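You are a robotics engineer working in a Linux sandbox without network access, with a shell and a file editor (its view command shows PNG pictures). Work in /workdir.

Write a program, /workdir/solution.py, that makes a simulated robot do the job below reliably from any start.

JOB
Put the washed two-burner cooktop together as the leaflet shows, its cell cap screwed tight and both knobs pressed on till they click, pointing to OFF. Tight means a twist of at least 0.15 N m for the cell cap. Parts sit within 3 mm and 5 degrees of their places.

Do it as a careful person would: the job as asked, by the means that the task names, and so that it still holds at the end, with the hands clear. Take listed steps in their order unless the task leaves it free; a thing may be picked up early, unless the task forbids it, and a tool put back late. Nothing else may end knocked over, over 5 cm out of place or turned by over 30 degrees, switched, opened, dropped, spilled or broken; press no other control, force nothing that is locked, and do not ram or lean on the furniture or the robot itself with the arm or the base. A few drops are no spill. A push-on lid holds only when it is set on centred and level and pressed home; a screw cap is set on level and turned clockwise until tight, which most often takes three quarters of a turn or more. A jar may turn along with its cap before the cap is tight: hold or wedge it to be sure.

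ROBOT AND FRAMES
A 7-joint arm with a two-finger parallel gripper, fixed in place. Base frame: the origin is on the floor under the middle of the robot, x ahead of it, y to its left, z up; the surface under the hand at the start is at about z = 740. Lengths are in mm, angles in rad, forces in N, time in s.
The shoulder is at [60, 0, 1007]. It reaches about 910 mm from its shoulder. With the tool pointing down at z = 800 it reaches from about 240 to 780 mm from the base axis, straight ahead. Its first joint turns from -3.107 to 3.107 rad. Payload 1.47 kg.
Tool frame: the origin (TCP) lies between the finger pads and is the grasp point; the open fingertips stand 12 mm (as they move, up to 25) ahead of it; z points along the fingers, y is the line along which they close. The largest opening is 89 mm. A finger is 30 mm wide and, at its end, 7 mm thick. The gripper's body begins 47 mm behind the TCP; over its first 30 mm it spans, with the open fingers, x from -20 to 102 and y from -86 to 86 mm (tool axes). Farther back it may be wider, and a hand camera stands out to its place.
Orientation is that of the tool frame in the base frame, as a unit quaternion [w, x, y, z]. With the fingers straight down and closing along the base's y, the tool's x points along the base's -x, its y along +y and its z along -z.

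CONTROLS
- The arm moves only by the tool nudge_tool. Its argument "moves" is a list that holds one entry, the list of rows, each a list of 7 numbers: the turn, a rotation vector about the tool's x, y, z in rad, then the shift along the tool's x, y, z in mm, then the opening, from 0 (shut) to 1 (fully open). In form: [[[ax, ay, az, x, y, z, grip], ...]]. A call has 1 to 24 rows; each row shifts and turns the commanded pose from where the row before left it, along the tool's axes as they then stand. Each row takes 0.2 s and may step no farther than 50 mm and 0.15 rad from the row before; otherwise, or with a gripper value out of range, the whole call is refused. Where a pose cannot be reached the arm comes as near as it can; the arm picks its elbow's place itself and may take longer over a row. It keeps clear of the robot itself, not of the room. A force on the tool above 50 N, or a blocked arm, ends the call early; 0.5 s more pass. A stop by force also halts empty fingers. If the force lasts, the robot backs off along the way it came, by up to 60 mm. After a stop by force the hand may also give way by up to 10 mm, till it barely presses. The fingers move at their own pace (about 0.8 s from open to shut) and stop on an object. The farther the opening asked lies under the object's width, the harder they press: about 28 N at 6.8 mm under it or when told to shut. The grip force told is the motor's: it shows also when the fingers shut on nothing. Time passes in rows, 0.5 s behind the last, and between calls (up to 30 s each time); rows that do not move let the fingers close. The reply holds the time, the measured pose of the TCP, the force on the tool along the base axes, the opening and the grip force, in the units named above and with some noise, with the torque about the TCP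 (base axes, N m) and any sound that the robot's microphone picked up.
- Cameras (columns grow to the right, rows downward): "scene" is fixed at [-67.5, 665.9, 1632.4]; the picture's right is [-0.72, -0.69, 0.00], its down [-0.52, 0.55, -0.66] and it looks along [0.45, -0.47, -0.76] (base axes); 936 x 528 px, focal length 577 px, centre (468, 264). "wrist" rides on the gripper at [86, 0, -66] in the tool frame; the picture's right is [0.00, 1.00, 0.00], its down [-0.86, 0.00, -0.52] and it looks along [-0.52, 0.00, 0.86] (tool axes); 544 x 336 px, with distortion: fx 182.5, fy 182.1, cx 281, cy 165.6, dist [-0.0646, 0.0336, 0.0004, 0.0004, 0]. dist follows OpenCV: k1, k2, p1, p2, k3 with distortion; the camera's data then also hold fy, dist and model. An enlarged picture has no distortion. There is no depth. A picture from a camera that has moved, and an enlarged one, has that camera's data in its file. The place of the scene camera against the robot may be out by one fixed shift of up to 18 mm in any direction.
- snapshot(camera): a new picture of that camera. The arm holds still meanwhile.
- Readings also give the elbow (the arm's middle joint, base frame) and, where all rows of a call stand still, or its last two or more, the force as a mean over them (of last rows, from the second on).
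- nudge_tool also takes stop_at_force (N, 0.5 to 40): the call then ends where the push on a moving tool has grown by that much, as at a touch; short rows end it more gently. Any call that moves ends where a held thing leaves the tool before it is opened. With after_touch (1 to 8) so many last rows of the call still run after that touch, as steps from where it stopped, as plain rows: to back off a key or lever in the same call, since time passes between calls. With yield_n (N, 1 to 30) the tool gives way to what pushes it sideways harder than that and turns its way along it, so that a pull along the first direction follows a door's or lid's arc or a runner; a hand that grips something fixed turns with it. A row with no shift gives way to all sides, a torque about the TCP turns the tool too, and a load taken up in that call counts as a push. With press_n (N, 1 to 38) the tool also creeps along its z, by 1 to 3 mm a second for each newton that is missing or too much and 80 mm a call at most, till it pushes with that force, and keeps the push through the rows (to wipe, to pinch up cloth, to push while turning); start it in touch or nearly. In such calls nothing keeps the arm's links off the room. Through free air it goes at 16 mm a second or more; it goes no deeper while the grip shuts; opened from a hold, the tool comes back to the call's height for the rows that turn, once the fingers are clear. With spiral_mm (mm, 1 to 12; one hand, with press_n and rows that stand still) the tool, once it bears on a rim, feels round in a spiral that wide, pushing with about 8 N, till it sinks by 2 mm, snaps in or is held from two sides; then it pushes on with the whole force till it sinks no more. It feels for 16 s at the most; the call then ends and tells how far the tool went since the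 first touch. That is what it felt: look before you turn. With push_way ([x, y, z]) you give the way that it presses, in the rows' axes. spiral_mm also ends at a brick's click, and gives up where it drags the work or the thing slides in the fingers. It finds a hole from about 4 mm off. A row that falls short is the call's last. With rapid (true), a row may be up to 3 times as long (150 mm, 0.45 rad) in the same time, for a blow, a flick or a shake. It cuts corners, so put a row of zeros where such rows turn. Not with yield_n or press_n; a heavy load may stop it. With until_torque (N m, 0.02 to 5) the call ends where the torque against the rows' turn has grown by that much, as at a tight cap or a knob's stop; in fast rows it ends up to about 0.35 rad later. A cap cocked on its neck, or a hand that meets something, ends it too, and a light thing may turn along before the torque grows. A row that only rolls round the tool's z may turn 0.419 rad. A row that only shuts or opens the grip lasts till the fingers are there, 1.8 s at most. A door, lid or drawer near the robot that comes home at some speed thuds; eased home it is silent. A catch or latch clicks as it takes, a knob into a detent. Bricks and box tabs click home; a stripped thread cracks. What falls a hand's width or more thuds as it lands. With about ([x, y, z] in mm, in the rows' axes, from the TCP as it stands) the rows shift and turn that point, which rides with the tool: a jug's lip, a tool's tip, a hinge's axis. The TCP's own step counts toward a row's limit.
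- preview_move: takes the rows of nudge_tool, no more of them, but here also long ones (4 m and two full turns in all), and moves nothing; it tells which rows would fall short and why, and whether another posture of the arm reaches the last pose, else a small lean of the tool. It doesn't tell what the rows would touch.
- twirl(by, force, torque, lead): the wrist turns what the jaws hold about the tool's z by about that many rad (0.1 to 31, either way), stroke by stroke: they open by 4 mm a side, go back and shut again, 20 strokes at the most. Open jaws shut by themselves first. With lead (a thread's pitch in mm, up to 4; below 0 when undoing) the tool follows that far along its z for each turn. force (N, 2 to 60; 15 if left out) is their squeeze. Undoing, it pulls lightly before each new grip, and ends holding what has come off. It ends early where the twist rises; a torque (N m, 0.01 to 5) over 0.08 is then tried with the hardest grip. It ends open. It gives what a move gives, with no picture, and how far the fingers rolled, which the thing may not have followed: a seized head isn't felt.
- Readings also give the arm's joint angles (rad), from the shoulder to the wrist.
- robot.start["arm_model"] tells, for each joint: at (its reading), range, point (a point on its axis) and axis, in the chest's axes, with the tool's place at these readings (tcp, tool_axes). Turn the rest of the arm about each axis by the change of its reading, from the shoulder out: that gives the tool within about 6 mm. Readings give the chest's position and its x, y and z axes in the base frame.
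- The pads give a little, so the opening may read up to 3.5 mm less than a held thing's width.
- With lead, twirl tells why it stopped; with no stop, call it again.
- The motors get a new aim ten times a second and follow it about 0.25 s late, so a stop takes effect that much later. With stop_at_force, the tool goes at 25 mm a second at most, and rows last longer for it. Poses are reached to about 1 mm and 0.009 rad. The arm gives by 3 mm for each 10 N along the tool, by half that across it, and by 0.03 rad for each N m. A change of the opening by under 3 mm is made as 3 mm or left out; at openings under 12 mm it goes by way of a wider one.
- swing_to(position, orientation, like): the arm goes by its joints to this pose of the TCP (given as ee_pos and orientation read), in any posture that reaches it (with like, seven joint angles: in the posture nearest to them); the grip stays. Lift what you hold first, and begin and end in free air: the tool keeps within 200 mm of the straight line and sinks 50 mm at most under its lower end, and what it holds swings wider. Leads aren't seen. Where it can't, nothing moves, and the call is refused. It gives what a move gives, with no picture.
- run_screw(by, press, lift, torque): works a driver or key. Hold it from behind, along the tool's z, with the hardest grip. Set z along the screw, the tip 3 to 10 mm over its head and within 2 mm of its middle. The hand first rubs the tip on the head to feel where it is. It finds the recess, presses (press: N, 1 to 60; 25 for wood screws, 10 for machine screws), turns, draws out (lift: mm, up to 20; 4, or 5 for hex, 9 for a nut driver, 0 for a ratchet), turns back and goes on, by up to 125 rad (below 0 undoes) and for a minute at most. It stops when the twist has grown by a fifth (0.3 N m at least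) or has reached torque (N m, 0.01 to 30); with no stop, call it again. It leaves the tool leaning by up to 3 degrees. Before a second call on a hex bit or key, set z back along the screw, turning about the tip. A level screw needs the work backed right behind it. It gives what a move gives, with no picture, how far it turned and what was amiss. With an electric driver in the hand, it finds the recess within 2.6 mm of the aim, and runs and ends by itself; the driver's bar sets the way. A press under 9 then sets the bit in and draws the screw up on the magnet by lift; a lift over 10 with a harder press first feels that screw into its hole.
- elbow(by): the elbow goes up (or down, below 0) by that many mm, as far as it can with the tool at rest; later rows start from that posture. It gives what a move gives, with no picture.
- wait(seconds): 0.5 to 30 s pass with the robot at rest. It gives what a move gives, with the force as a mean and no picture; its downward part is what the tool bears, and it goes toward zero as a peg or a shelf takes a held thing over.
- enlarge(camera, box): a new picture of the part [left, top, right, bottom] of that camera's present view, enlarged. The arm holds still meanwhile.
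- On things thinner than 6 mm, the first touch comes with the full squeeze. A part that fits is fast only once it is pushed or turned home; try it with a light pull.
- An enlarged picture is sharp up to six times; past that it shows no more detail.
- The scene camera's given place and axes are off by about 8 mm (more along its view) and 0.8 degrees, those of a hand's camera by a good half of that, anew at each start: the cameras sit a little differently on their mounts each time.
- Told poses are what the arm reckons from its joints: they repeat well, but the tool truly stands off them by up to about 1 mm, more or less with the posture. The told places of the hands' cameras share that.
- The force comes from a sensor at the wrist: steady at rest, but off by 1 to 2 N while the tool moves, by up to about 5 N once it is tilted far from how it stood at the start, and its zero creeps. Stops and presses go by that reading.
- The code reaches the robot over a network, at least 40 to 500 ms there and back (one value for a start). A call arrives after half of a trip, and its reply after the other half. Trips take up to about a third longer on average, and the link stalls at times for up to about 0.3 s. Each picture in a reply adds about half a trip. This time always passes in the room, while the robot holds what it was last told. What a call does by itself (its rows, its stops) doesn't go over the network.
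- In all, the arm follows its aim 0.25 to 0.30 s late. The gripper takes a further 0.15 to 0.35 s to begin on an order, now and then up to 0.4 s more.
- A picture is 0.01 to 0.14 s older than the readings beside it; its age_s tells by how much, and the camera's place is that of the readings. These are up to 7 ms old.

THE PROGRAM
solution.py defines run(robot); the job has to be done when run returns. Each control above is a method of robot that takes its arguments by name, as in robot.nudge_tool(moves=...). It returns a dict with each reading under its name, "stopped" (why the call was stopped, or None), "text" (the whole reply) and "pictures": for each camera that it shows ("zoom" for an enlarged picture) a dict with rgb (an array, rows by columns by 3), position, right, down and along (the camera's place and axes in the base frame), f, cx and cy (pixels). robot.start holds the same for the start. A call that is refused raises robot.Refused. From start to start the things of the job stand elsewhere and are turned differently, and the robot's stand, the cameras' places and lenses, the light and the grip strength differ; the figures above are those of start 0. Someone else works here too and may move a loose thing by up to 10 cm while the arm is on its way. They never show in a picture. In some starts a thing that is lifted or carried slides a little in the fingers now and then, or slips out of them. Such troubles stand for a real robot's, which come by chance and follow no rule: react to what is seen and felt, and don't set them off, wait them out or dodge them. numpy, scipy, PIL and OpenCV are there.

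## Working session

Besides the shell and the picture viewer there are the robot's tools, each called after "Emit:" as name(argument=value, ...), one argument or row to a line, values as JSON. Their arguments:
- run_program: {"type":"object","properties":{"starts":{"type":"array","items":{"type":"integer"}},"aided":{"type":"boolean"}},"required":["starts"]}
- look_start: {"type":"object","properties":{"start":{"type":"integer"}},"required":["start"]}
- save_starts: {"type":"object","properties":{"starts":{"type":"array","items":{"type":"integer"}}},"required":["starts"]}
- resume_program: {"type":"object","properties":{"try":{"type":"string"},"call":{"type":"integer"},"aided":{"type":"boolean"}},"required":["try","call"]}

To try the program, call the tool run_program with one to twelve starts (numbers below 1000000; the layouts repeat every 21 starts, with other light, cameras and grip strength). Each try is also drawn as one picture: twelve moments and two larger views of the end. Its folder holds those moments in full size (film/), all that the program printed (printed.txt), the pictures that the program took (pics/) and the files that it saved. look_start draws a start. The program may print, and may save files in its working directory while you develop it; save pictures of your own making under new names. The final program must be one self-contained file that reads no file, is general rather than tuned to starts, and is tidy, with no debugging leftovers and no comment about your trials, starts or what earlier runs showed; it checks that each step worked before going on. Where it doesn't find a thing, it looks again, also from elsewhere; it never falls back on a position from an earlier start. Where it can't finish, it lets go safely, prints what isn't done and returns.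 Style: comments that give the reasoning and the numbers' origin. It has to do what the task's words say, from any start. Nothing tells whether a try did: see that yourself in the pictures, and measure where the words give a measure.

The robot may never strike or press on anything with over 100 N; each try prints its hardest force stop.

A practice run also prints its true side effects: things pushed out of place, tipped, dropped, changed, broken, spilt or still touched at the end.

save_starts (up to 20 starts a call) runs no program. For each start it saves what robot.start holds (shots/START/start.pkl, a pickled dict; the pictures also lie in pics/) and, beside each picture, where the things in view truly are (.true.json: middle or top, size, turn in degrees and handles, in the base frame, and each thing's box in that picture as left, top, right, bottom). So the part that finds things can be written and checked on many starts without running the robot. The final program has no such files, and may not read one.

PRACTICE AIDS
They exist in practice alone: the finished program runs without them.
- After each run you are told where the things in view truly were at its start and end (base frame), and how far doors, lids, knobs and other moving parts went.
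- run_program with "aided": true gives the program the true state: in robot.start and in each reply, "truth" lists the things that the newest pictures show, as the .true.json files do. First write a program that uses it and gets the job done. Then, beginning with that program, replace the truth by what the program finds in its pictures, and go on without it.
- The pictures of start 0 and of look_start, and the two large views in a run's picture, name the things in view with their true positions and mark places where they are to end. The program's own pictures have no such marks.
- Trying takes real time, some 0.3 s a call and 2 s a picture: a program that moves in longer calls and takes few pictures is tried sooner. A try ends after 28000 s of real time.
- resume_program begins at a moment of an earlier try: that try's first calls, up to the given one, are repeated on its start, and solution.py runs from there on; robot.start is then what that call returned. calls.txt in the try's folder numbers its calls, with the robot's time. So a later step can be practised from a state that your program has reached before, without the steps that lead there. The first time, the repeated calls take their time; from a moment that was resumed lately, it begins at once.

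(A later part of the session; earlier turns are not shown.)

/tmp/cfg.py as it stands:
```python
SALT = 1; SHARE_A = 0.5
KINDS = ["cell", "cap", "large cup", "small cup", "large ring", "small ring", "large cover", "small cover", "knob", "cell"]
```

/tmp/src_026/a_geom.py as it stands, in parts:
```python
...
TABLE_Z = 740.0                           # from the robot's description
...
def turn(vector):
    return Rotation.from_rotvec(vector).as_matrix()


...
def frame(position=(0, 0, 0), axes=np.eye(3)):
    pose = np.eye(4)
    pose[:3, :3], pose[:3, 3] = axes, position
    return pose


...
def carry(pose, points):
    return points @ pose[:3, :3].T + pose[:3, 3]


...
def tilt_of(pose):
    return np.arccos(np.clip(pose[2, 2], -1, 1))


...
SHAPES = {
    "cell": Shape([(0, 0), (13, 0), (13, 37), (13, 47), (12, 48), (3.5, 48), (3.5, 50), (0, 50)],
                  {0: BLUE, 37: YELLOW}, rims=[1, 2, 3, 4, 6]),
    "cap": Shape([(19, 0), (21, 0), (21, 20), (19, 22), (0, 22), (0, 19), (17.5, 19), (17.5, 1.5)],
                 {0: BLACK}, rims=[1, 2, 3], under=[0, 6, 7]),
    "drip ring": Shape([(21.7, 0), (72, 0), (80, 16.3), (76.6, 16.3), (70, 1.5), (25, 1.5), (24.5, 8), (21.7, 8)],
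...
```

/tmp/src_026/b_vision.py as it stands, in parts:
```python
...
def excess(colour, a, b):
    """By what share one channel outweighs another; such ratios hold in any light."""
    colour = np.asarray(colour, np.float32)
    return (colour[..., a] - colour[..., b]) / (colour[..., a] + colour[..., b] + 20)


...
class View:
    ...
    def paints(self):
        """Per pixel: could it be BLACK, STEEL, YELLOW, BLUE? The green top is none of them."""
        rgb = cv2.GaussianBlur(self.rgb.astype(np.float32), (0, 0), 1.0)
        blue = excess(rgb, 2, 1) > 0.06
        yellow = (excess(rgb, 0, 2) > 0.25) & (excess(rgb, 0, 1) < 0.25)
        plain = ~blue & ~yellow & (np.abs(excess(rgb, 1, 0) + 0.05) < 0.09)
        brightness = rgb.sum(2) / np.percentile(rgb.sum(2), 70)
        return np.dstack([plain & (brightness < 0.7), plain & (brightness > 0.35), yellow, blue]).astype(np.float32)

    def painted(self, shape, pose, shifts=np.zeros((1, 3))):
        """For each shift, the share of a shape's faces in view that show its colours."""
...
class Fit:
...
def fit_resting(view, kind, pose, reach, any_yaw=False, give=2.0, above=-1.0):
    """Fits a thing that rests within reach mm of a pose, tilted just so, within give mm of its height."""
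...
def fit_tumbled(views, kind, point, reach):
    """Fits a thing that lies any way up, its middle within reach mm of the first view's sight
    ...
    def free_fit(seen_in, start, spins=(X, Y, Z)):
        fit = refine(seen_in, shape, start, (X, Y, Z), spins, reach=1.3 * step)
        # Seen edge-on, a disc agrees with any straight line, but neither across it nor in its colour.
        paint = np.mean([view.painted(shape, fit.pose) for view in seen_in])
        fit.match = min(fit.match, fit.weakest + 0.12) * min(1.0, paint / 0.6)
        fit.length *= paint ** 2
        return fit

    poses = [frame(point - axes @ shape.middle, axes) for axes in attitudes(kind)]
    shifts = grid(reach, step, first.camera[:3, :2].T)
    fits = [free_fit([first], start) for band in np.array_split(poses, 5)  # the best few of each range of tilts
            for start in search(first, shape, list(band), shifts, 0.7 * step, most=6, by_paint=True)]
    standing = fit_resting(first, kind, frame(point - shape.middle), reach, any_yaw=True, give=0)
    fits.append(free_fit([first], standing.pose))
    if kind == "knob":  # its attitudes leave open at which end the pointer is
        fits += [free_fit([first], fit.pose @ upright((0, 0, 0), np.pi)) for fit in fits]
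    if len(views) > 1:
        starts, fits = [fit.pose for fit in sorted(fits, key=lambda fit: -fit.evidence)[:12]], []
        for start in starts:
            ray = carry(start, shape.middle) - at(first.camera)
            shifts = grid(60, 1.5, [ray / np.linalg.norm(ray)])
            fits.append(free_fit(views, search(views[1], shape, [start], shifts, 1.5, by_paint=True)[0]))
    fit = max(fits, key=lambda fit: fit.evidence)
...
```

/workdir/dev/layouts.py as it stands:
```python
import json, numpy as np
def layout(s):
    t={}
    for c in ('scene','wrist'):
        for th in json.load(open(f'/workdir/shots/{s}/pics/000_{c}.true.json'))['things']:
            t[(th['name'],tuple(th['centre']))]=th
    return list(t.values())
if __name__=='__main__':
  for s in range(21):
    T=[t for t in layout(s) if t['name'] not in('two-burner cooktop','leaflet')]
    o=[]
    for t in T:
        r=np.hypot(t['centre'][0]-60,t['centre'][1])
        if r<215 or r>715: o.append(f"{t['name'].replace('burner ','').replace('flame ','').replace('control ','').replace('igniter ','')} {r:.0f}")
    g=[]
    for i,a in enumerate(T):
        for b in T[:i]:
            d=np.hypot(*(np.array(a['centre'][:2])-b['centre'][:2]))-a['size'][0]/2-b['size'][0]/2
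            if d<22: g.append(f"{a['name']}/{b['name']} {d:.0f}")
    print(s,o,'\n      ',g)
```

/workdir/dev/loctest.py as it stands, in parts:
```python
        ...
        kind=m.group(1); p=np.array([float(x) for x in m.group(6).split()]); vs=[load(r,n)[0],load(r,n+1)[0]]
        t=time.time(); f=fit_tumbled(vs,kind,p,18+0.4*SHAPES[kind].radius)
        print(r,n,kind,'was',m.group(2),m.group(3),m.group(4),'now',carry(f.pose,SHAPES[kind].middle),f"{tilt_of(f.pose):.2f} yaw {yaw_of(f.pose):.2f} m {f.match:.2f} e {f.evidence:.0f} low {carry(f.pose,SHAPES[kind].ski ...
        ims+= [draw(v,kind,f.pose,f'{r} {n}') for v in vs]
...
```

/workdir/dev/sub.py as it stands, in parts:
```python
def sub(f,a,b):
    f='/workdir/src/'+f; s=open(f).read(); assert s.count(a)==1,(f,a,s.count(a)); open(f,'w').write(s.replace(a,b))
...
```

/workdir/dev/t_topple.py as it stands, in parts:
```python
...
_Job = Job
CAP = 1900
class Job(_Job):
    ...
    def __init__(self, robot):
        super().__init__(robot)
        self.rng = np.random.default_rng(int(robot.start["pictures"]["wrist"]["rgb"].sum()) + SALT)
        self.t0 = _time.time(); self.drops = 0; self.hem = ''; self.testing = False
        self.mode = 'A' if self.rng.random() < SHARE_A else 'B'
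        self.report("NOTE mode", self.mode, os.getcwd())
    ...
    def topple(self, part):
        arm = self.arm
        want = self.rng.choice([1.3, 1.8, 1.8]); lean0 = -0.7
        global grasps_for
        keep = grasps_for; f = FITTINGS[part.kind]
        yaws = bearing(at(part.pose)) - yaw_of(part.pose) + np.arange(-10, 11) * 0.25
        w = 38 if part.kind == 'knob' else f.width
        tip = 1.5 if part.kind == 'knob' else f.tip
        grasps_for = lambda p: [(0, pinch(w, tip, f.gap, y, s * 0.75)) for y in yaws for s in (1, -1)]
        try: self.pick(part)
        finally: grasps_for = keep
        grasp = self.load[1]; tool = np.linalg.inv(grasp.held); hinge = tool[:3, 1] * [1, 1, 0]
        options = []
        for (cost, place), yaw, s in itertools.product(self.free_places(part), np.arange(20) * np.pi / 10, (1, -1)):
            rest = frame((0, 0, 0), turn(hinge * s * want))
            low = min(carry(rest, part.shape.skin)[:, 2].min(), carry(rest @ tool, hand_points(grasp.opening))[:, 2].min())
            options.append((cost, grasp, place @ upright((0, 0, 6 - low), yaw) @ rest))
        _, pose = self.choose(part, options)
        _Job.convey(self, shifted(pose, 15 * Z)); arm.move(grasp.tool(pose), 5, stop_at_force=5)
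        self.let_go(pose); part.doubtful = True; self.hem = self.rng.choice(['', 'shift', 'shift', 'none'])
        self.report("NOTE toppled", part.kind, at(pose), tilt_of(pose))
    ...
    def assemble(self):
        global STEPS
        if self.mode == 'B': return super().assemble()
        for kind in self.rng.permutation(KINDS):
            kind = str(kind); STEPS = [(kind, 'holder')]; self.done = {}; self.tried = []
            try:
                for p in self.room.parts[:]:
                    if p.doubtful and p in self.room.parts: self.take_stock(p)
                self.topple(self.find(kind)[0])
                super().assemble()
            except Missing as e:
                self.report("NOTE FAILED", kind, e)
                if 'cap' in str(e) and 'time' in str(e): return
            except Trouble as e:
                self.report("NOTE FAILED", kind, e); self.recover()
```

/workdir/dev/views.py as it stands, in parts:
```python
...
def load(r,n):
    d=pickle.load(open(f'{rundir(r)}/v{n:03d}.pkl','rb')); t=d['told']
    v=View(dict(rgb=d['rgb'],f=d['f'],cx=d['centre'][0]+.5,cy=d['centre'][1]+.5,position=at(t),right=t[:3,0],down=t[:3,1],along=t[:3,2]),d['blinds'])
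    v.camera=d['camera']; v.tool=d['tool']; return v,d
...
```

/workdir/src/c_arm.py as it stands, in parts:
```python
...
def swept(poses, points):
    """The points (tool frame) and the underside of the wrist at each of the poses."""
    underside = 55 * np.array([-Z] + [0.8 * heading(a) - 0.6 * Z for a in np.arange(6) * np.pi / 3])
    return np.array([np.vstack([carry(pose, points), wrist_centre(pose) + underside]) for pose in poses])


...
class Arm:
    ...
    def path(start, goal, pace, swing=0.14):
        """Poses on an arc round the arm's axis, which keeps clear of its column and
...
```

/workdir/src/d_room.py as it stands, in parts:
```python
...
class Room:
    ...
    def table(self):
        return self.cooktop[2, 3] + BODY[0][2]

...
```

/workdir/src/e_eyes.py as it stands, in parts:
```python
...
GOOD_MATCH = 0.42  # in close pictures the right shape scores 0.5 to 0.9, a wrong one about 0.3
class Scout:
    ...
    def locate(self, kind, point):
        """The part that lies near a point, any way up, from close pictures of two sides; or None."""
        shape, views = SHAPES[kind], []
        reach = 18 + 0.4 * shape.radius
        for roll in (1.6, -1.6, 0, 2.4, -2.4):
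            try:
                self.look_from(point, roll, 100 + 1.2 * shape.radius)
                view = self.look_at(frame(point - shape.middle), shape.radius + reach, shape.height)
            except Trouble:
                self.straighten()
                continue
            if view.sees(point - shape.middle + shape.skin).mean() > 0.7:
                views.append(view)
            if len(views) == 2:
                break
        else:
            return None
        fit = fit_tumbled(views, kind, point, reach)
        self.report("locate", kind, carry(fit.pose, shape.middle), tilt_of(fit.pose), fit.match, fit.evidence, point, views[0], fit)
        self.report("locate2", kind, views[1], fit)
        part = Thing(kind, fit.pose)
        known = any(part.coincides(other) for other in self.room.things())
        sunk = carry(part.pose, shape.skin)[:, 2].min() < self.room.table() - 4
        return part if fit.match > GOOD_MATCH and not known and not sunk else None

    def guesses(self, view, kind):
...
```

View /tmp/m.png

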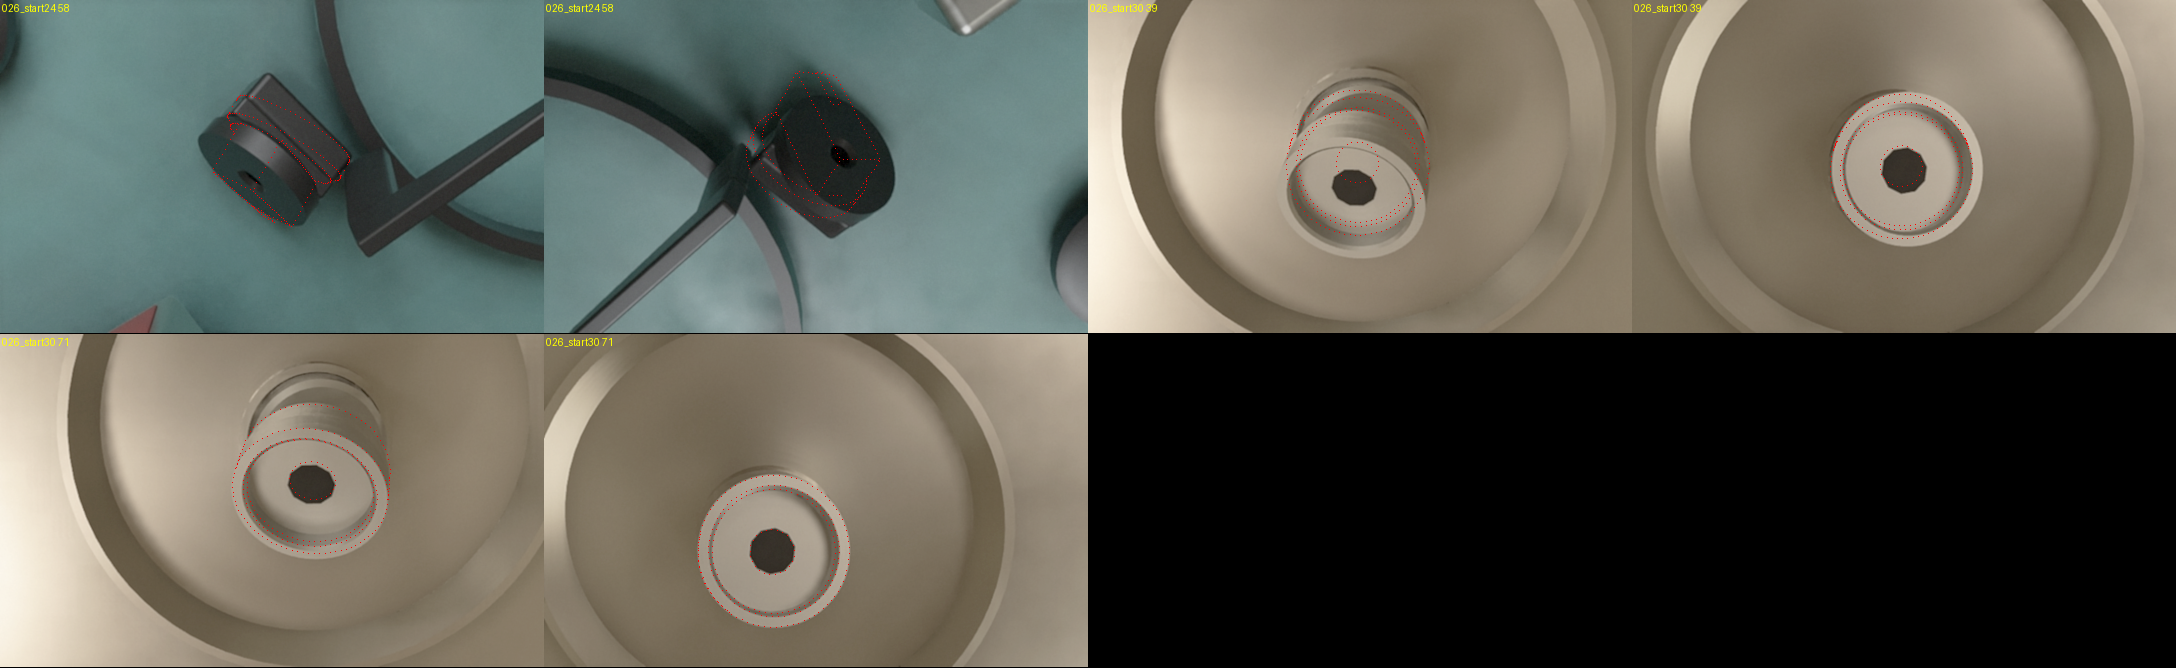

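```bash
cd /workdir && cat > /tmp/t.py <<'EOF'
exec(open('/workdir/dev/views.py').read().split("if __name__")[0])
import time
for r,n,kind,p in [('026_start24',58,'knob',[353.47,422.24,762.44]),('026_start30',39,'small cup',[526.98,-52.63,840.05])]:
    vs=[load(r,n)[0],load(r,n+1)[0]]; p=np.array(p); sh=SHAPES[kind]
    for views in (vs[::-1],vs[:1],vs[1:]):
        t=time.time(); f=fit_tumbled(views,kind,p,18+0.4*sh.radius)
        print(kind,len(views),carry(f.pose,sh.middle),f"{tilt_of(f.pose):.2f} m {f.match:.2f} e {f.evidence:.0f} w {f.weakest:.2f}",[v.painted(sh,f.pose) for v in vs],f"{time.time()-t:.0f}s")
    v=vs[0]
    Image.fromarray(np.uint8(np.hstack([v.paints[...,:3]*255 for v in vs]))).save(f'/tmp/p{n}.png')
a,b=Image.open('/tmp/p58.png'),Image.open('/tmp/p39.png'); M=Image.new('RGB',(a.width,2*a.height)); M.paste(a,(0,0)); M.paste(b,(0,a.height)); M.save('/tmp/m.png')
EOF
python3 /tmp/t.py
```

```text
knob 2 [353.49 416.56 762.73] 0.58 m 0.22 e 2 w 0.18 [array([0.91], dtype=float32), array([1.], dtype=float32)] 17s
knob 1 [351.87 425.41 768.01] 1.23 m 0.38 e 8 w 0.29 [array([0.83], dtype=float32), array([0.46], dtype=float32)] 12s
knob 1 [353.76 416.   763.09] 0.64 m 0.28 e 2 w 0.22 [array([0.9], dtype=float32), array([1.], dtype=float32)] 12s
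small cup 2 [527.43 -52.55 840.55] 0.37 m 0.79 e 163 w 0.77 [array([0.89], dtype=float32), array([0.85], dtype=float32)] 4s
small cup 1 [528.42 -55.52 845.78] 2.82 m 0.41 e 18 w 0.38 [array([0.93], dtype=float32), array([0.94], dtype=float32)] 3s
small cup 1 [527.15 -52.44 839.96] 0.35 m 0.85 e 171 w 0.82 [array([0.89], dtype=float32), array([0.85], dtype=float32)] 3s
```

View /tmp/m.png

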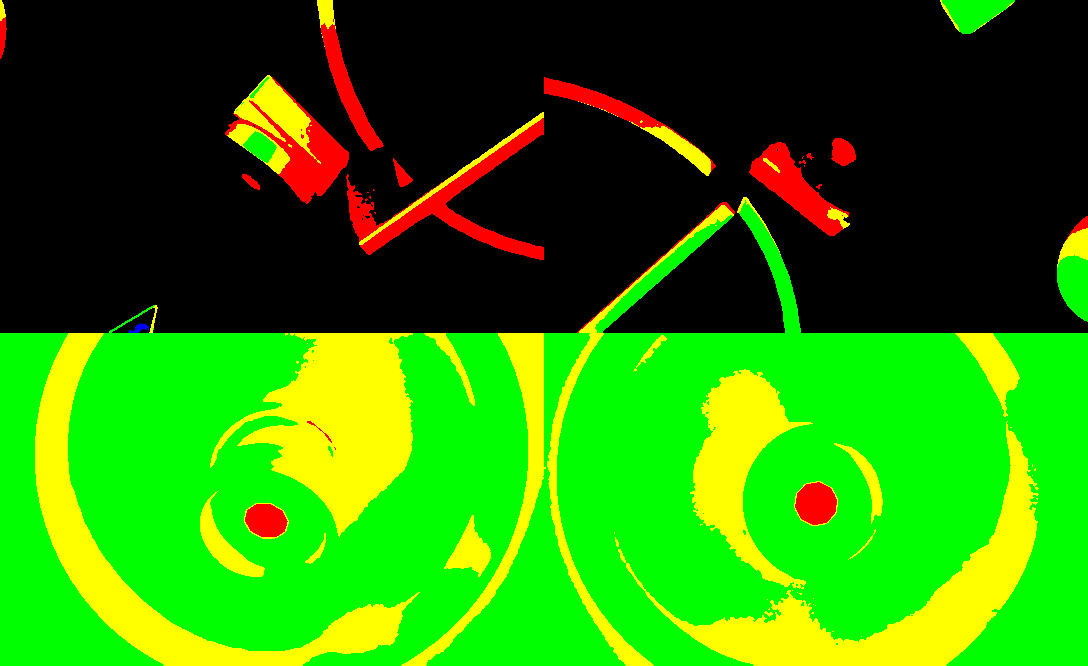

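```bash
cd /workdir && cat > /tmp/t.py <<'EOF'
exec(open('/workdir/dev/views.py').read().split("if __name__")[0])
for n,pts in ((58,[(235,160),(270,205),(240,195),(400,120),(100,150),(350,110),(365,215),(290,170)]),(59,[(300,120),(320,190),(270,180),(215,110),(130,60),(400,150),(190,90)])):
    v=load('026_start24',n)[0]; rgb=cv2.GaussianBlur(v.rgb.astype(np.float32),(0,0),1.0); ref=np.percentile(rgb.sum(2),70)
    for x,y in pts: c=rgb[y,x]; print(n,(x,y),c,round(c.sum()/ref,2),round(float(excess(c,1,0)),2))
EOF
python3 /tmp/t.py
```

```text
58 (235, 160) [19.18 30.54 29.49] 0.29 0.16
58 (270, 205) [18.54 29.35 27.69] 0.28 0.16
58 (240, 195) [22.86 38.19 36.59] 0.36 0.19
58 (400, 120) [60.1  89.94 88.16] 0.88 0.18
58 (100, 150) [ 74.45 108.22 106.33] 1.07 0.17
58 (350, 110) [23.09 22.75 22.25] 0.25 -0.01
58 (365, 215) [19.95 22.29 21.71] 0.24 0.04
58 (290, 170) [25.38 25.42 24.64] 0.28 0.0
59 (300, 120) [ 9.99 14.38 13.84] 0.13 0.1
59 (320, 190) [12.4  15.92 14.58] 0.15 0.07
59 (270, 180) [11.49 14.53 13.08] 0.13 0.07
59 (215, 110) [20.65 30.65 28.8 ] 0.27 0.14
59 (130, 60) [53.68 76.44 74.96] 0.69 0.15
59 (400, 150) [ 75.51 102.26 100.81] 0.94 0.14
59 (190, 90) [23.43 35.9  33.21] 0.31 0.16
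```

```bash
cd /workdir && cat > /tmp/e.py <<'EOF'
import sys; sys.path.insert(0,'/workdir/dev')
from sub import *
sub('b_vision.py','''        return np.dstack([plain & (brightness < 0.7), plain & (brightness > 0.35), yellow, blue]).astype(np.float32)
''','''        black = (plain & (brightness < 0.7)) | (~blue & ~yellow & (brightness < 0.4))  # it mirrors the top a little
        return np.dstack([black, plain & (brightness > 0.35), yellow, blue]).astype(np.float32)
''')
sub('e_eyes.py','''        fit = fit_tumbled(views, kind, point, reach)
''','''        fit = fit_tumbled(views, kind, point, reach)
        if fit.match < 0.6:  # its outline may be plainer from the other side
            fit = max(fit, fit_tumbled(views[::-1], kind, point, reach), key=lambda fit: fit.evidence)
''')
EOF
python3 /tmp/e.py; python3 - <<'EOF'
s=open('/workdir/dev/loctest.py').read()
s=s.replace("t=time.time(); f=fit_tumbled(vs,kind,p,18+0.4*SHAPES[kind].radius)\n","t=time.time(); R=18+0.4*SHAPES[kind].radius; f=fit_tumbled(vs,kind,p,R)\n        if f.match<0.6: f=max(f,fit_tumbled(vs[::-1],kind,p,R),key=lambda f:f.evidence)\n")
s=s.replace("        print(r,n,kind,'was'","        print(flush=True,*(r,n,kind,'was'").replace("{time.time()-t:.0f}s\")","{time.time()-t:.0f}s\"))")
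open('/workdir/dev/loctest.py','w').write(s)
EOF
export OMP_NUM_THREADS=1 OPENBLAS_NUM_THREADS=1; (timeout 560 python3 dev/loctest.py 026_start24:58,61,63,14 026_start30 026_start32 026_start22 > /tmp/l1.txt 2>&1 &); timeout 560 python3 dev/loctest.py 026_start25 026_start27 026_start29 026_start21 026_start23:14,20,30,40 > /tmp/l2.txt 2>&1; cat /tmp/l1.txt /tmp/l2.txt | sed -E 's/ +/ /g'
```

```text
026_start24 14 knob was 320.24 696.88 754.5 3.14 0.74 now [324.57 698.52 753.25] 2.66 yaw 0.05 m 0.55 e 28 low 734.4 33s
026_start24 58 knob was 356.43 420.66 746.53 1.15 0.25 now [351.32 424.61 753.97] 2.12 yaw -2.92 m 0.71 e 93 low 740.9 37s
026_start24 61 knob was 268.77 362.9 767.74 0.66 0.25 now [279.18 355.32 746.79] 0.00 yaw -2.09 m 0.23 e 2 low 734.6 35s
026_start24 63 knob was 166.85 202.07 735.51 1.06 0.16 now [147.74 218.78 781.7 ] 1.49 yaw 1.29 m 0.22 e 2 low 761.9 28s
026_start30 39 small cup was 526.88 -52.11 824.29 0.00 0.36 now [527.43 -52.55 840.55] 0.37 yaw 0.02 m 0.79 e 163 low 821.7 6s
026_start30 42 small cup was 242.59 -160.65 740.03 0.71 0.23 now [ 242.15 -161.19 738.5 ] 0.70 yaw 0.03 m 0.24 e 2 low 719.4 6s
026_start30 44 small cup was 610.79 -131.84 710.64 1.22 0.00 now [ 637.96 -176.25 819.92] 0.79 yaw 0.01 m 0.12 e 0 low 800.8 4s
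026_start30 47 small cup was 758.92 -34.26 741.24 1.50 0.23 now [755.64 -26.96 776.74] 1.56 yaw 0.05 m 0.29 e 3 low 754.8 5s
026_start30 57 small cup was 217.1 298.07 726.55 1.67 0.21 now [217.16 298.11 726.63] 1.68 yaw 0.05 m 0.22 e 1 low 703.1 6s
026_start30 62 small cup was 768.42 213.71 796.75 1.32 0.37 now [768.42 213.72 796.74] 1.32 yaw -0.03 m 0.37 e 11 low 776.5 7s
026_start30 64 small cup was 570.91 273.04 843.77 1.34 0.16 now [531.1 252.3 848.16] 2.96 yaw 0.92 m 0.36 e 2 low 828.5 8s
026_start30 71 small cup was 527.72 -51.47 840.24 0.43 0.63 now [527.71 -51.5 840.26] 0.43 yaw 0.00 m 0.63 e 99 low 821.1 4s
026_start30 80 large ring was 306.81 134.72 747.84 0.00 0.70 now [306.81 134.73 747.82] 0.00 yaw -0.00 m 0.69 e 228 low 739.3 5s
026_start32 23 drip ring was 559.56 211.78 833.82 0.14 0.61 now [559.56 211.79 833.82] 0.14 yaw 0.01 m 0.61 e 439 low 815.6 4s
026_start32 48 large ring was 517.46 147.87 857.67 0.17 0.63 now [517.46 147.87 857.67] 0.17 yaw -0.05 m 0.63 e 185 low 845.6 6s
026_start32 59 large ring was 526.42 149.38 854.61 0.12 0.64 now [526.42 149.38 854.61] 0.12 yaw -0.00 m 0.63 e 188 low 843.5 6s
026_start32 69 large cup was 753.12 241.35 780.64 1.83 0.33 now [753.13 241.35 780.61] 1.83 yaw 0.03 m 0.33 e 3 low 749.7 9s
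026_start32 79 large cup was 752.38 243.61 797.34 1.67 0.24 now [767.66 256.47 792.73] 1.37 yaw -0.01 m 0.21 e 3 low 766.4 9s
026_start25 19 cap was 539.01 -148.82 814.48 1.52 0.19 now [ 527.86 -150.51 828.25] 3.00 yaw 2.76 m 0.27 e 1 low 814.6 9s
026_start25 22 cap was 713.83 -174.11 784.96 2.25 0.29 now [ 728.8 -174.63 782.41] 1.08 yaw -0.08 m 0.43 e 9 low 758.8 8s
026_start25 24 cap was 718.28 -95.62 783.06 1.83 0.24 now [710.51 -99.32 733.21] 1.63 yaw 0.16 m 0.29 e 2 low 711.7 9s
026_start25 27 cap was 721.27 -140.31 770.15 2.90 0.19 now [ 721.27 -140.28 772.02] 2.87 yaw -0.13 m 0.18 e 2 low 756.3 10s
026_start25 30 cap was 714.95 -153.46 686.16 1.65 0.25 now [ 698.99 -181.03 755.2 ] 1.75 yaw -0.07 m 0.22 e 2 low 732.9 12s
026_start25 33 cap was 722.4 -33.44 742.41 1.81 0.26 now [694.91 0.22 761.61] 1.75 yaw 0.05 m 0.20 e 2 low 739.5 9s
026_start25 38 cap was 138.39 217.19 670.62 1.57 0.03 now [173.83 190.89 794.28] 1.25 yaw -0.06 m 0.06 e 0 low 771.0 8s
026_start25 40 cap was 530.29 150.46 822.33 0.00 0.79 now [530.29 150.46 822.33] 0.00 yaw -0.00 m 0.79 e 123 low 811.3 5s
026_start25 47 cap was 712.56 -95.58 772.37 1.70 0.25 now [710.94 -95.54 759.48] 1.56 yaw -0.02 m 0.25 e 2 low 738.6 11s
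026_start25 50 cap was 416.18 -599.07 760.14 1.57 0.65 now [ 416.18 -599.07 760.14] 1.57 yaw 0.06 m 0.65 e 112 low 739.1 5s
026_start25 57 cap was 281.53 -635.16 761.15 1.57 0.65 now [ 281.52 -635.16 761.11] 1.57 yaw 0.09 m 0.65 e 105 low 740.1 5s
026_start25 64 cap was 261.33 -650.11 751.62 0.00 0.76 now [ 261.32 -650.11 751.62] 0.00 yaw -0.00 m 0.76 e 139 low 740.6 5s
026_start25 82 large cup was 470.85 31.34 831.19 0.00 0.76 now [470.85 31.34 831.19] 0.00 yaw 0.00 m 0.76 e 137 low 815.2 4s
026_start25 90 large cup was 509.61 104.64 838.52 0.96 0.67 now [509.61 104.64 838.52] 0.96 yaw 0.09 m 0.67 e 156 low 817.5 4s
026_start27 14 cell was 592.29 183.58 839.59 0.00 0.74 now [592.29 183.57 839.59] 0.00 yaw -0.00 m 0.75 e 137 low 814.6 4s
026_start27 19 cell was 662.77 99.65 839.61 0.00 0.60 now [662.77 99.64 839.6 ] 0.00 yaw 0.04 m 0.60 e 86 low 814.6 8s
026_start27 41 large cup was 482.74 126.25 830.35 0.00 0.79 now [482.74 126.25 830.35] 0.00 yaw 0.00 m 0.79 e 147 low 814.3 4s
026_start27 65 large cover was 540.27 123.47 840.2 0.85 0.72 now [540.26 123.47 840.21] 0.85 yaw 0.16 m 0.72 e 103 low 817.4 3s
026_start27 77 large cover was 504.85 134.31 838.07 0.00 0.85 now [504.85 134.31 838.07] 0.00 yaw -0.00 m 0.85 e 123 low 830.6 3s
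026_start29 28 drip ring was 540.51 -358.97 748.74 0.00 0.81 now [ 540.51 -358.97 748.75] 0.00 yaw 0.01 m 0.81 e 791 low 740.6 2s
026_start29 35 drip ring was 545.12 -338.9 784.79 0.56 0.80 now [ 545.12 -338.9 784.78] 0.56 yaw 0.04 m 0.80 e 740 low 739.8 2s
026_start29 42 drip ring was 540. -365.02 749.03 0.00 0.76 now [ 540.01 -365.02 749.03] 0.00 yaw 0.01 m 0.76 e 697 low 740.9 2s
026_start29 78 pot stand was 570.78 370.44 773.03 0.00 0.47 now [570.77 370.43 773.04] 0.00 yaw -0.41 m 0.48 e 323 low 740.0 29s
026_start29 87 pot stand was 525.03 -191.57 859.59 0.14 0.58 now [ 525.03 -191.57 859.6 ] 0.14 yaw 0.73 m 0.58 e 602 low 815.3 29s
026_start21 14 large ring was 296.32 183.2 747.98 3.14 0.82 now [296.32 183.2 747.99] 3.14 yaw -2.24 m 0.82 e 364 low 739.3 5s
026_start21 21 large ring was 324.1 103.73 748.17 3.14 0.81 now [324.1 103.73 748.17] 3.14 yaw -1.23 m 0.81 e 361 low 739.6 5s
026_start21 28 large ring was 307.55 155.02 748.09 0.00 0.83 now [307.55 155.02 748.1 ] 0.00 yaw -0.02 m 0.82 e 308 low 739.6 5s
026_start21 38 cell was 330.7 621.67 751.59 1.56 0.71 now [330.71 621.67 751.6 ] 1.56 yaw 0.20 m 0.72 e 111 low 738.2 4s
026_start21 52 small cover was 354.44 221.84 747.5 0.00 0.86 now [354.45 221.84 747.5 ] 0.00 yaw -0.04 m 0.87 e 92 low 740.0 4s
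026_start23 14 cell was 270.89 625.91 753.38 1.55 0.74 now [270.89 625.91 753.38] 1.55 yaw -0.21 m 0.74 e 118 low 740.0 3s
```

```bash
cd /workdir && cat > /tmp/e.py <<'EOF'
import sys; sys.path.insert(0,'/workdir/dev')
from sub import *
sub('b_vision.py','''    standing = fit_resting(first, kind, frame(point - shape.middle), reach, any_yaw=True, give=0)
    fits.append(free_fit([first], standing.pose))
''','''    for axes in (np.eye(3), turn(X * np.pi)):  # most often it stands on its foot or its head
        standing = fit_resting(first, kind, frame(point - axes @ shape.middle, axes), reach, any_yaw=True, give=0)
        fits.append(free_fit([first], standing.pose))
''')
sub('b_vision.py','''        fit.length *= paint ** 2
''','''        fit.length *= paint ** 2
        if len(seen_in) > 1 and carry(fit.pose, shape.skin)[:, 2].min() < TABLE_Z - 5:
            fit.match = 0.0
''')
sub('e_eyes.py','''        sunk = carry(part.pose, shape.skin)[:, 2].min() < self.room.table() - 4
        return part if fit.match > GOOD_MATCH and not known and not sunk else None
''','''        return part if fit.match > GOOD_MATCH and fit.evidence > 12 and not known else None
''')
EOF
python3 /tmp/e.py; export OMP_NUM_THREADS=1 OPENBLAS_NUM_THREADS=1; (timeout 560 python3 dev/loctest.py 026_start24:14,21,25,32,36,43,50,58 > /tmp/l1.txt 2>&1 &); timeout 560 python3 dev/loctest.py 026_start26 026_start31  > /tmp/l2.txt 2>&1; sleep 5; cat /tmp/l1.txt /tmp/l2.txt | sed -E 's/ +/ /g' | cut -c1-140
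```

```text
026_start24 14 knob was 320.24 696.88 754.5 3.14 0.74 now [320.2 696.85 754.52] 3.14 yaw 2.49 m 0.74 e 62 low 741.1 21s
026_start24 21 knob was 492.07 636.37 754.52 3.14 0.77 now [492.08 636.37 754.52] 3.14 yaw -2.71 m 0.77 e 96 low 741.0 19s
026_start24 25 knob was 492.35 636.43 754.34 3.14 0.75 now [492.35 636.43 754.34] 3.14 yaw 1.42 m 0.75 e 91 low 740.9 16s
026_start24 32 knob was 492.34 635.8 754.47 3.14 0.70 now [492.32 635.74 754.47] 3.14 yaw 3.06 m 0.74 e 90 low 741.0 18s
026_start24 36 knob was 492.35 635.53 754.56 3.14 0.76 now [492.35 635.53 754.57] 3.14 yaw 0.42 m 0.76 e 93 low 741.1 19s
026_start24 43 knob was 322.41 397.24 753.9 3.14 0.77 now [322.45 397.3 753.9 ] 3.14 yaw -0.14 m 0.78 e 62 low 740.4 37s
026_start24 50 knob was 350.12 383.37 754.1 3.13 0.77 now [350.12 383.37 754.09] 3.13 yaw -1.95 m 0.77 e 58 low 740.6 14s
026_start24 58 knob was 356.43 420.66 746.53 1.15 0.25 now [351.32 424.61 753.97] 2.12 yaw -2.92 m 0.71 e 93 low 740.9 34s

026_start22 74 large cover was 445.42 -34.8 821.99 0.00 0.81 now [445.43 -34.8 821.99] 0.00 yaw -0.01 m 0.81 e 120 low 814.5 4s
026_start26 14 large ring was 458.65 227.09 748.44 0.00 0.70 now [458.65 227.09 748.44] 0.00 yaw 0.01 m 0.70 e 228 low 739.9 8s
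026_start26 24 cap was 298.17 -759.75 750.88 3.12 0.56 now [ 298.17 -759.74 750.89] 3.12 yaw 1.58 m 0.56 e 110 low 739.6 11s
026_start26 31 cap was 541.21 -626.45 750.73 3.13 0.57 now [ 541.21 -626.45 750.74] 3.13 yaw 1.41 m 0.57 e 115 low 739.4 12s
026_start26 38 cap was 529.11 -703.59 751.02 3.13 0.58 now [ 529.13 -703.61 751.01] 3.13 yaw 2.14 m 0.58 e 118 low 739.8 11s
026_start26 45 cap was 608.66 -665.83 750.86 3.13 0.57 now [ 608.71 -665.81 750.79] 3.13 yaw 2.62 m 0.57 e 112 low 739.6 10s
026_start26 52 cap was 519.05 -707.23 750.34 3.14 0.58 now [ 519.07 -707.24 750.31] 3.13 yaw 1.63 m 0.59 e 119 low 739.2 9s
026_start26 59 cap was 569.11 -598.75 750.5 3.12 0.59 now [ 569.1 -598.74 750.51] 3.13 yaw -2.89 m 0.59 e 120 low 739.2 10s
026_start26 66 cap was 610.03 -660.04 750.47 3.13 0.60 now [ 610.03 -660.04 750.47] 3.13 yaw 1.31 m 0.60 e 126 low 739.3 12s
026_start26 73 cap was 338. -329.07 750.93 3.13 0.55 now [ 338.02 -329.12 750.91] 3.13 yaw -2.60 m 0.55 e 105 low 739.6 11s
026_start26 80 cap was 306.29 -366.87 751.3 3.14 0.58 now [ 306.29 -366.87 751.29] 3.13 yaw 1.01 m 0.58 e 120 low 740.2 10s
026_start26 87 cap was 344.81 -388.22 750.75 3.14 0.56 now [ 344.81 -388.22 750.75] 3.14 yaw -1.40 m 0.56 e 108 low 739.6 10s
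026_start26 94 cap was 344.84 -324.54 750.69 3.13 0.56 now [ 344.83 -324.53 750.69] 3.13 yaw 0.40 m 0.56 e 100 low 739.4 8s
026_start26 101 cap was 306.56 -366.98 750.82 3.13 0.57 now [ 306.56 -366.99 750.82] 3.13 yaw -2.68 m 0.57 e 113 low 739.6 7s
026_start26 108 cap was 305.71 -3.87 750.83 3.14 0.59 now [305.6 -3.87 750.85] 3.13 yaw 2.73 m 0.59 e 123 low 739.6 9s
026_start31 14 cell was 141.31 555.17 785.03 1.01 0.19 now [141.3 555.17 785.1 ] 1.01 yaw 0.03 m 0.19 e 1 low 760.9 8s
026_start31 16 cell was 101.59 567.27 748.29 0.00 0.15 now [103.67 592.8 804.36] 0.00 yaw 0.00 m 0.18 e 1 low 779.4 8s
026_start31 42 cell was 296.88 -206.24 738.06 0.99 0.13 now [ 319.34 -205.75 783.68] 1.23 yaw -0.10 m 0.21 e 0 low 763.0 8s
026_start31 47 cap was 351.46 -592.66 751.53 3.13 0.60 now [ 351.45 -592.65 751.53] 3.13 yaw -2.52 m 0.61 e 133 low 740.3 5s
026_start31 58 cap was 373.86 -599.73 751.18 3.13 0.62 now [ 373.86 -599.76 751.15] 3.13 yaw -0.46 m 0.62 e 141 low 739.9 5s
026_start31 65 cap was 238.93 -656.44 751.03 3.13 0.60 now [ 238.92 -656.46 751. ] 3.13 yaw 3.01 m 0.60 e 129 low 739.8 5s
026_start31 72 cap was 353.34 -669.48 751.58 3.14 0.60 now [ 353.35 -669.48 751.59] 3.14 yaw 2.24 m 0.60 e 130 low 740.5 5s
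026_start31 79 cap was 552.94 -389.6 751.53 3.14 0.56 now [ 552.94 -389.6 751.52] 3.14 yaw 1.53 m 0.56 e 107 low 740.4 12s
026_start31 86 cap was 553.26 -298.17 751.29 3.12 0.52 now [ 553.27 -298.17 751.28] 3.12 yaw 1.52 m 0.52 e 79 low 739.9 10s
026_start31 108 cell was 317.58 -192.42 737.55 0.00 0.13 now [ 317.25 -202.42 783.51] 1.13 yaw -0.08 m 0.17 e 0 low 761.2 9s
026_start31 113 large cover was 232.83 -67.03 747.42 0.00 0.82 now [232.83 -67.03 747.42] 0.00 yaw 0.00 m 0.82 e 77 low 739.9 4s
```

```bash
cd /workdir && sed -n 38,84p runs/026_start24/log.txt | sed -E 's/ +/ /g' | cut -c1-170; cat dev/mock.py | head -80
```

```text
274s stock cell [-0.3 0.34 0. ] 0.62
274s guess knob [490.5 637.08 757.44] [492.6 636.94 750.85] 3.07 0.89 91.25
304s locate knob [492.07 636.37 754.52] 3.14 0.77 95.78 [492.6 636.94 750.85] [v21]
304s locate2 knob [v22]
304s chosen knob [ 0.97 753.89 769.24 0.19 -0.88 0.22] False 106.97 1
338s measure knob [492.74 636.19 766.2 ] -2.80 [ 0.6 -0.2 -0.47] 0.73 [v23]
342s TROUBLE the fingers did not get down to the knob [481.5 607.9 782.2] 55.90
351s scan - [492.68 636.17 754.05] 0 0.75 [159.1, 135.0, 1253.2] [v24]
351s stock cell [-0.35 0.47 0. ] 0.63
351s guess knob [490.86 637.36 757.44] [492.66 637.02 750.89] 3.08 0.89 90.85
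382s locate knob [492.35 636.43 754.34] 3.14 0.75 91.23 [492.66 637.02 750.89] [v25]
382s locate2 knob [v26]
382s chosen knob [ 0.98 773.59 770.32 0.17 -0.25 0.59] False 109.14 1
413s measure knob [492.55 636.45 766.01] 1.33 [ 0.23 -0.01 -0.48] 0.92 [v27]
418s measure knob [492.35 636.64 765.9 ] 1.41 [-0.2 0.2 -0.1] 0.81 [v28]
420s shut 37.60 27.60 [0.6 0.1 0.3] [246.0, 226.9, 1056.2]
423s in hand knob [ 0.22 0.03 -0.56] [ 0. 0.01 -0. ] 0.71 37.60 [v29]
423s chosen knob [ 0.97 774.62 768.95 -0.04 -0.29 -0.12] False 19.54 1
423s convey 15.00
429s in hand knob [-0.06 -0.02 0.02] [ 0. -0. -0.01] 0.69 37.60 [v30]
433s set down [492.5 636.47 765.89] 3.14 0.00 [ 0.39 -0.57 0.71] [ 0.97 774.4 769.7 -0.03 -0.29 -0.13]
440s scan - [492.51 636.44 753.74] 0 0.75 [163.0, 133.2, 1251.9] [v31]
440s stock cell [-0.59 -0.34 1.82] 0.64
440s guess knob [491.19 635.94 757.44] [492.61 636.04 751.13] 3.07 0.89 91.46
468s locate knob [492.34 635.8 754.47] 3.14 0.70 80.30 [492.61 636.04 751.13] [v32]
468s locate2 knob [v33]
468s chosen knob [ 0.97 761.55 770. 0.48 -0.76 0.57] False 102.86 1
504s measure knob [492.73 635.32 766.28] -2.83 [ 0.38 -0.47 -0.33] 0.74 [v34]
509s TROUBLE the fingers did not get down to the knob [492.4 613.4 780.6] 56.40
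517s scan - [492.72 635.33 754.13] 0 0.75 [157.0, 135.9, 1253.9] [v35]
517s stock cell [-0.59 -0.25 1.58] 0.64
517s guess knob [490.4 636.57 757.44] [492.61 636.29 750.72] 3.06 0.87 88.06
545s locate knob [492.35 635.53 754.56] 3.14 0.76 92.59 [492.61 636.29 750.72] [v36]
545s locate2 knob [v37]
545s chosen knob [ 0.98 766.46 770.54 -0.2 -0.23 -0.71] False 112.56 1
575s measure knob [492.57 635.55 766.01] 0.47 [ 0.21 -0.03 -0.7 ] 0.82 [v38]
579s measure knob [492.61 635.45 766.21] 0.55 [ 0.05 -0.1 0.2 ] 0.79 [v39]
581s shut 37.20 27.90 [0.6 0. 0.2] [204.1, 257.0, 1048.0]
584s in hand knob [-0.11 -0.05 0.21] [-0.01 -0.01 0.04] 0.70 37.20 [v40]
584s chosen knob [ 0.99 473.29 769.58 -0.14 -0.28 -0.45] False 25.31 1
584s convey 15.00
609s in hand knob [ 0.19 0.03 -0.14] [ 0. 0. -0.02] 0.67 37.20 [v41]
612s set down [322.47 397.05 765.89] 3.14 0.00 [-0.02 -0.09 0.21] [ 0.99 473.11 769.6 -0.14 -0.27 -0.47]
619s scan - [322.48 397. 753.74] 0 0.75 [33.9, -120.0, 1278.0] [v42]
619s stock small cover [-0.43 0.4 -1.37] 0.79
619s guess knob [321.97 399.04 757.44] [322.18 398.83 750.51] 2.97 0.89 96.96
650s locate knob [322.41 397.24 753.9 ] 3.14 0.77 64.59 [322.18 398.83 750.51] [v43]
# offline: a kinematic stand-in for the robot, to shake out planning bugs
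exec(open('/workdir/dev/views.py').read().split("if __name__")[0])
import sys,time; sys.path.insert(0,'/workdir/dev')
from layouts import layout
class R:
    class Refused(Exception): pass
    def __init__(s):
        s.start=pickle.load(open('/workdir/shots/0/start.pkl','rb')); s.pose=frame([430,0,1050],pointing_down(0)); s.t=0; s.w=88; s.track=[]
    def reply(s):
        x,y,z,w=Rotation.from_matrix(s.pose[:3,:3]).as_quat()
        return dict(ee_pos=at(s.pose).tolist(),orientation=[w,x,y,z],gripper_width=s.w,force=[0,0,0],text="",stopped=None,time_s=s.t,elbow=0,grasp_force=0,**{"joint angles":[0]*7})
    def nudge_tool(s,moves,**o):
        assert 1<=len(moves[0])<=24
        for r in moves[0]:
            assert np.linalg.norm(r[:3])<=.15 and np.linalg.norm(r[3:6])<=50, r
            s.pose=s.pose@frame(r[3:6],turn(r[:3])); s.t+=max(.2,np.linalg.norm(r[3:6])/25*('stop_at_force' in o)); s.track.append(s.pose)
        s.t+=.7; return s.reply()
    def elbow(s,by): s.t+=1; return s.reply()
    def wait(s,seconds): s.t+=seconds; return s.reply()
    def preview_move(s,moves): return dict(text='')
NAMES={'igniter cell':'cell','cell cap':'cap','control knob':'knob'}
def make(n):
    r=R(); j=Job(r); j.arm.note(r.reply()); T=layout(n)
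    c=[t for t in T if 'cooktop' in t['name']][0]['centre']
    j.room.set_cooktop({k:np.array(v)+[c[0],c[1]+15,815] for k,v in FIXTURES.items()})
    for t in T:
        k=NAMES.get(t['name'],t['name'].replace('burner ','').replace('flame ',''))
        if k in PART_COUNTS: j.room.parts.append(Thing(k,upright([*t['centre'][:2],740],np.radians(t['yaw']))))
    j.room.first_places=[at(p.pose).copy() for p in j.room.parts]
    j.measure=lambda *a,**k:True; j.check_hold=lambda:True; j.seated=lambda *a:True; j.inspect=lambda *a:True; j.screw=lambda c,s:s; j.press=lambda *a:None
    j.holding=lambda:True
    oc=j.choose
    def choose(part,o):
        g,p=oc(part,o); r.w=g.width if g else r.w; return g,p
    j.choose=choose
    return r,j
if __name__=='__main__':
    for n in map(int,sys.argv[1:]):
        r,j=make(n); t0=time.time()
        def rep(*a):
            if a[0] in('convey','TROUBLE','set down') or (a[0]=='chosen' and a[4]>8): print(f"{r.t:.0f}",*[round(x,1) if isinstance(x,float) else x for x in a],end=' | ')
        j.report=rep
        j.assemble(); print('\n',n,len(j.done),'sim',r.t,'cpu',time.time()-t0)
```

```bash
cd /workdir && python3 - <<'EOF'
import sys; sys.path.insert(0,'/workdir/dev')
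from sub import *
sub('c_arm.py','underside = 55 * np.array','underside = 68 * np.array')
s=open('dev/t_topple.py').read()
s=s.replace("want = self.rng.choice([1.3, 1.8, 1.8])","want = self.rng.choice([1.8, 2.2]) if part.kind != 'cell' else 1.3").replace("self.hem = self.rng.choice(['', 'shift', 'shift', 'none'])","self.hem = ''")
s=s.replace("CAP = 1900","CAP = 1700").replace("if 'cap' in str(e) and 'time' in str(e): return","return")
open('dev/t_topple.py','w').write(s)
open('/tmp/cfg.py','w').write('SALT = 2; SHARE_A = 1.0\nKINDS = ["cap", "large cup", "small cup", "knob"]\n')
EOF
python3 dev/mock.py 0 8 2>&1 | cut -c1-600; dev/build.sh dev/t_debug.py dev/t_topple.py /tmp/cfg.py
```

```text
14 convey 15.0 | 76 convey 15.0 | 140 chosen drip ring [  0.28 545.16 843.93  -0.03  -0.36  -0.08] True 8.6 1 | 140 convey 15.0 | 183 chosen drip ring [ -0.28 545.18 843.93  -0.    -0.36  -0.01] True 8.6 1 | 183 convey 15.0 | 221 convey 15.0 | 261 convey 15.0 | 303 convey 15.0 | 340 convey 15.0 | 375 chosen large cover [  0.28 541.2  880.7   -0.     0.     0.1 ] True 47.0 1 | 375 convey 15.0 | 423 chosen small cover [ -0.28 542.81 883.52  -0.    -0.06  -0.01] True 47.6 1 | 423 convey 15.0 | 471 convey 15.0 | 514 convey 15.0 | 558 convey 15.0 | 601 chosen knob [  0.92 751.8  777.75   0.02  -0.1
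 0 14 sim 676.256077873265 cpu 12.855592489242554
16 convey 15.0 | 81 convey 15.0 | 145 chosen drip ring [  0.31 494.23 844.46  -0.02  -0.48  -0.04] True 9.8 1 | 145 convey 15.0 | 193 convey 15.0 | 235 convey 15.0 | 274 convey 15.0 | 317 convey 15.0 | 358 convey 15.0 | 398 chosen large cover [  0.31 493.36 880.7    0.     0.     0.09] True 47.0 1 | 398 convey 15.0 | 450 chosen small cover [ -0.31 493.36 882.66   0.     0.     0.03] True 47.0 1 | 450 convey 15.0 | 499 convey 15.0 | 546 convey 15.0 | 577 chosen knob [  0.94 787.67 779.15  -0.16  -0.32  -0.45] False 23.8 1 | 595 chosen knob [  0.9  507.73 779.15   0.02  -0.36   0.04] False 11.7 
 8 14 sim 735.6641825518927 cpu 14.13559603691101
```

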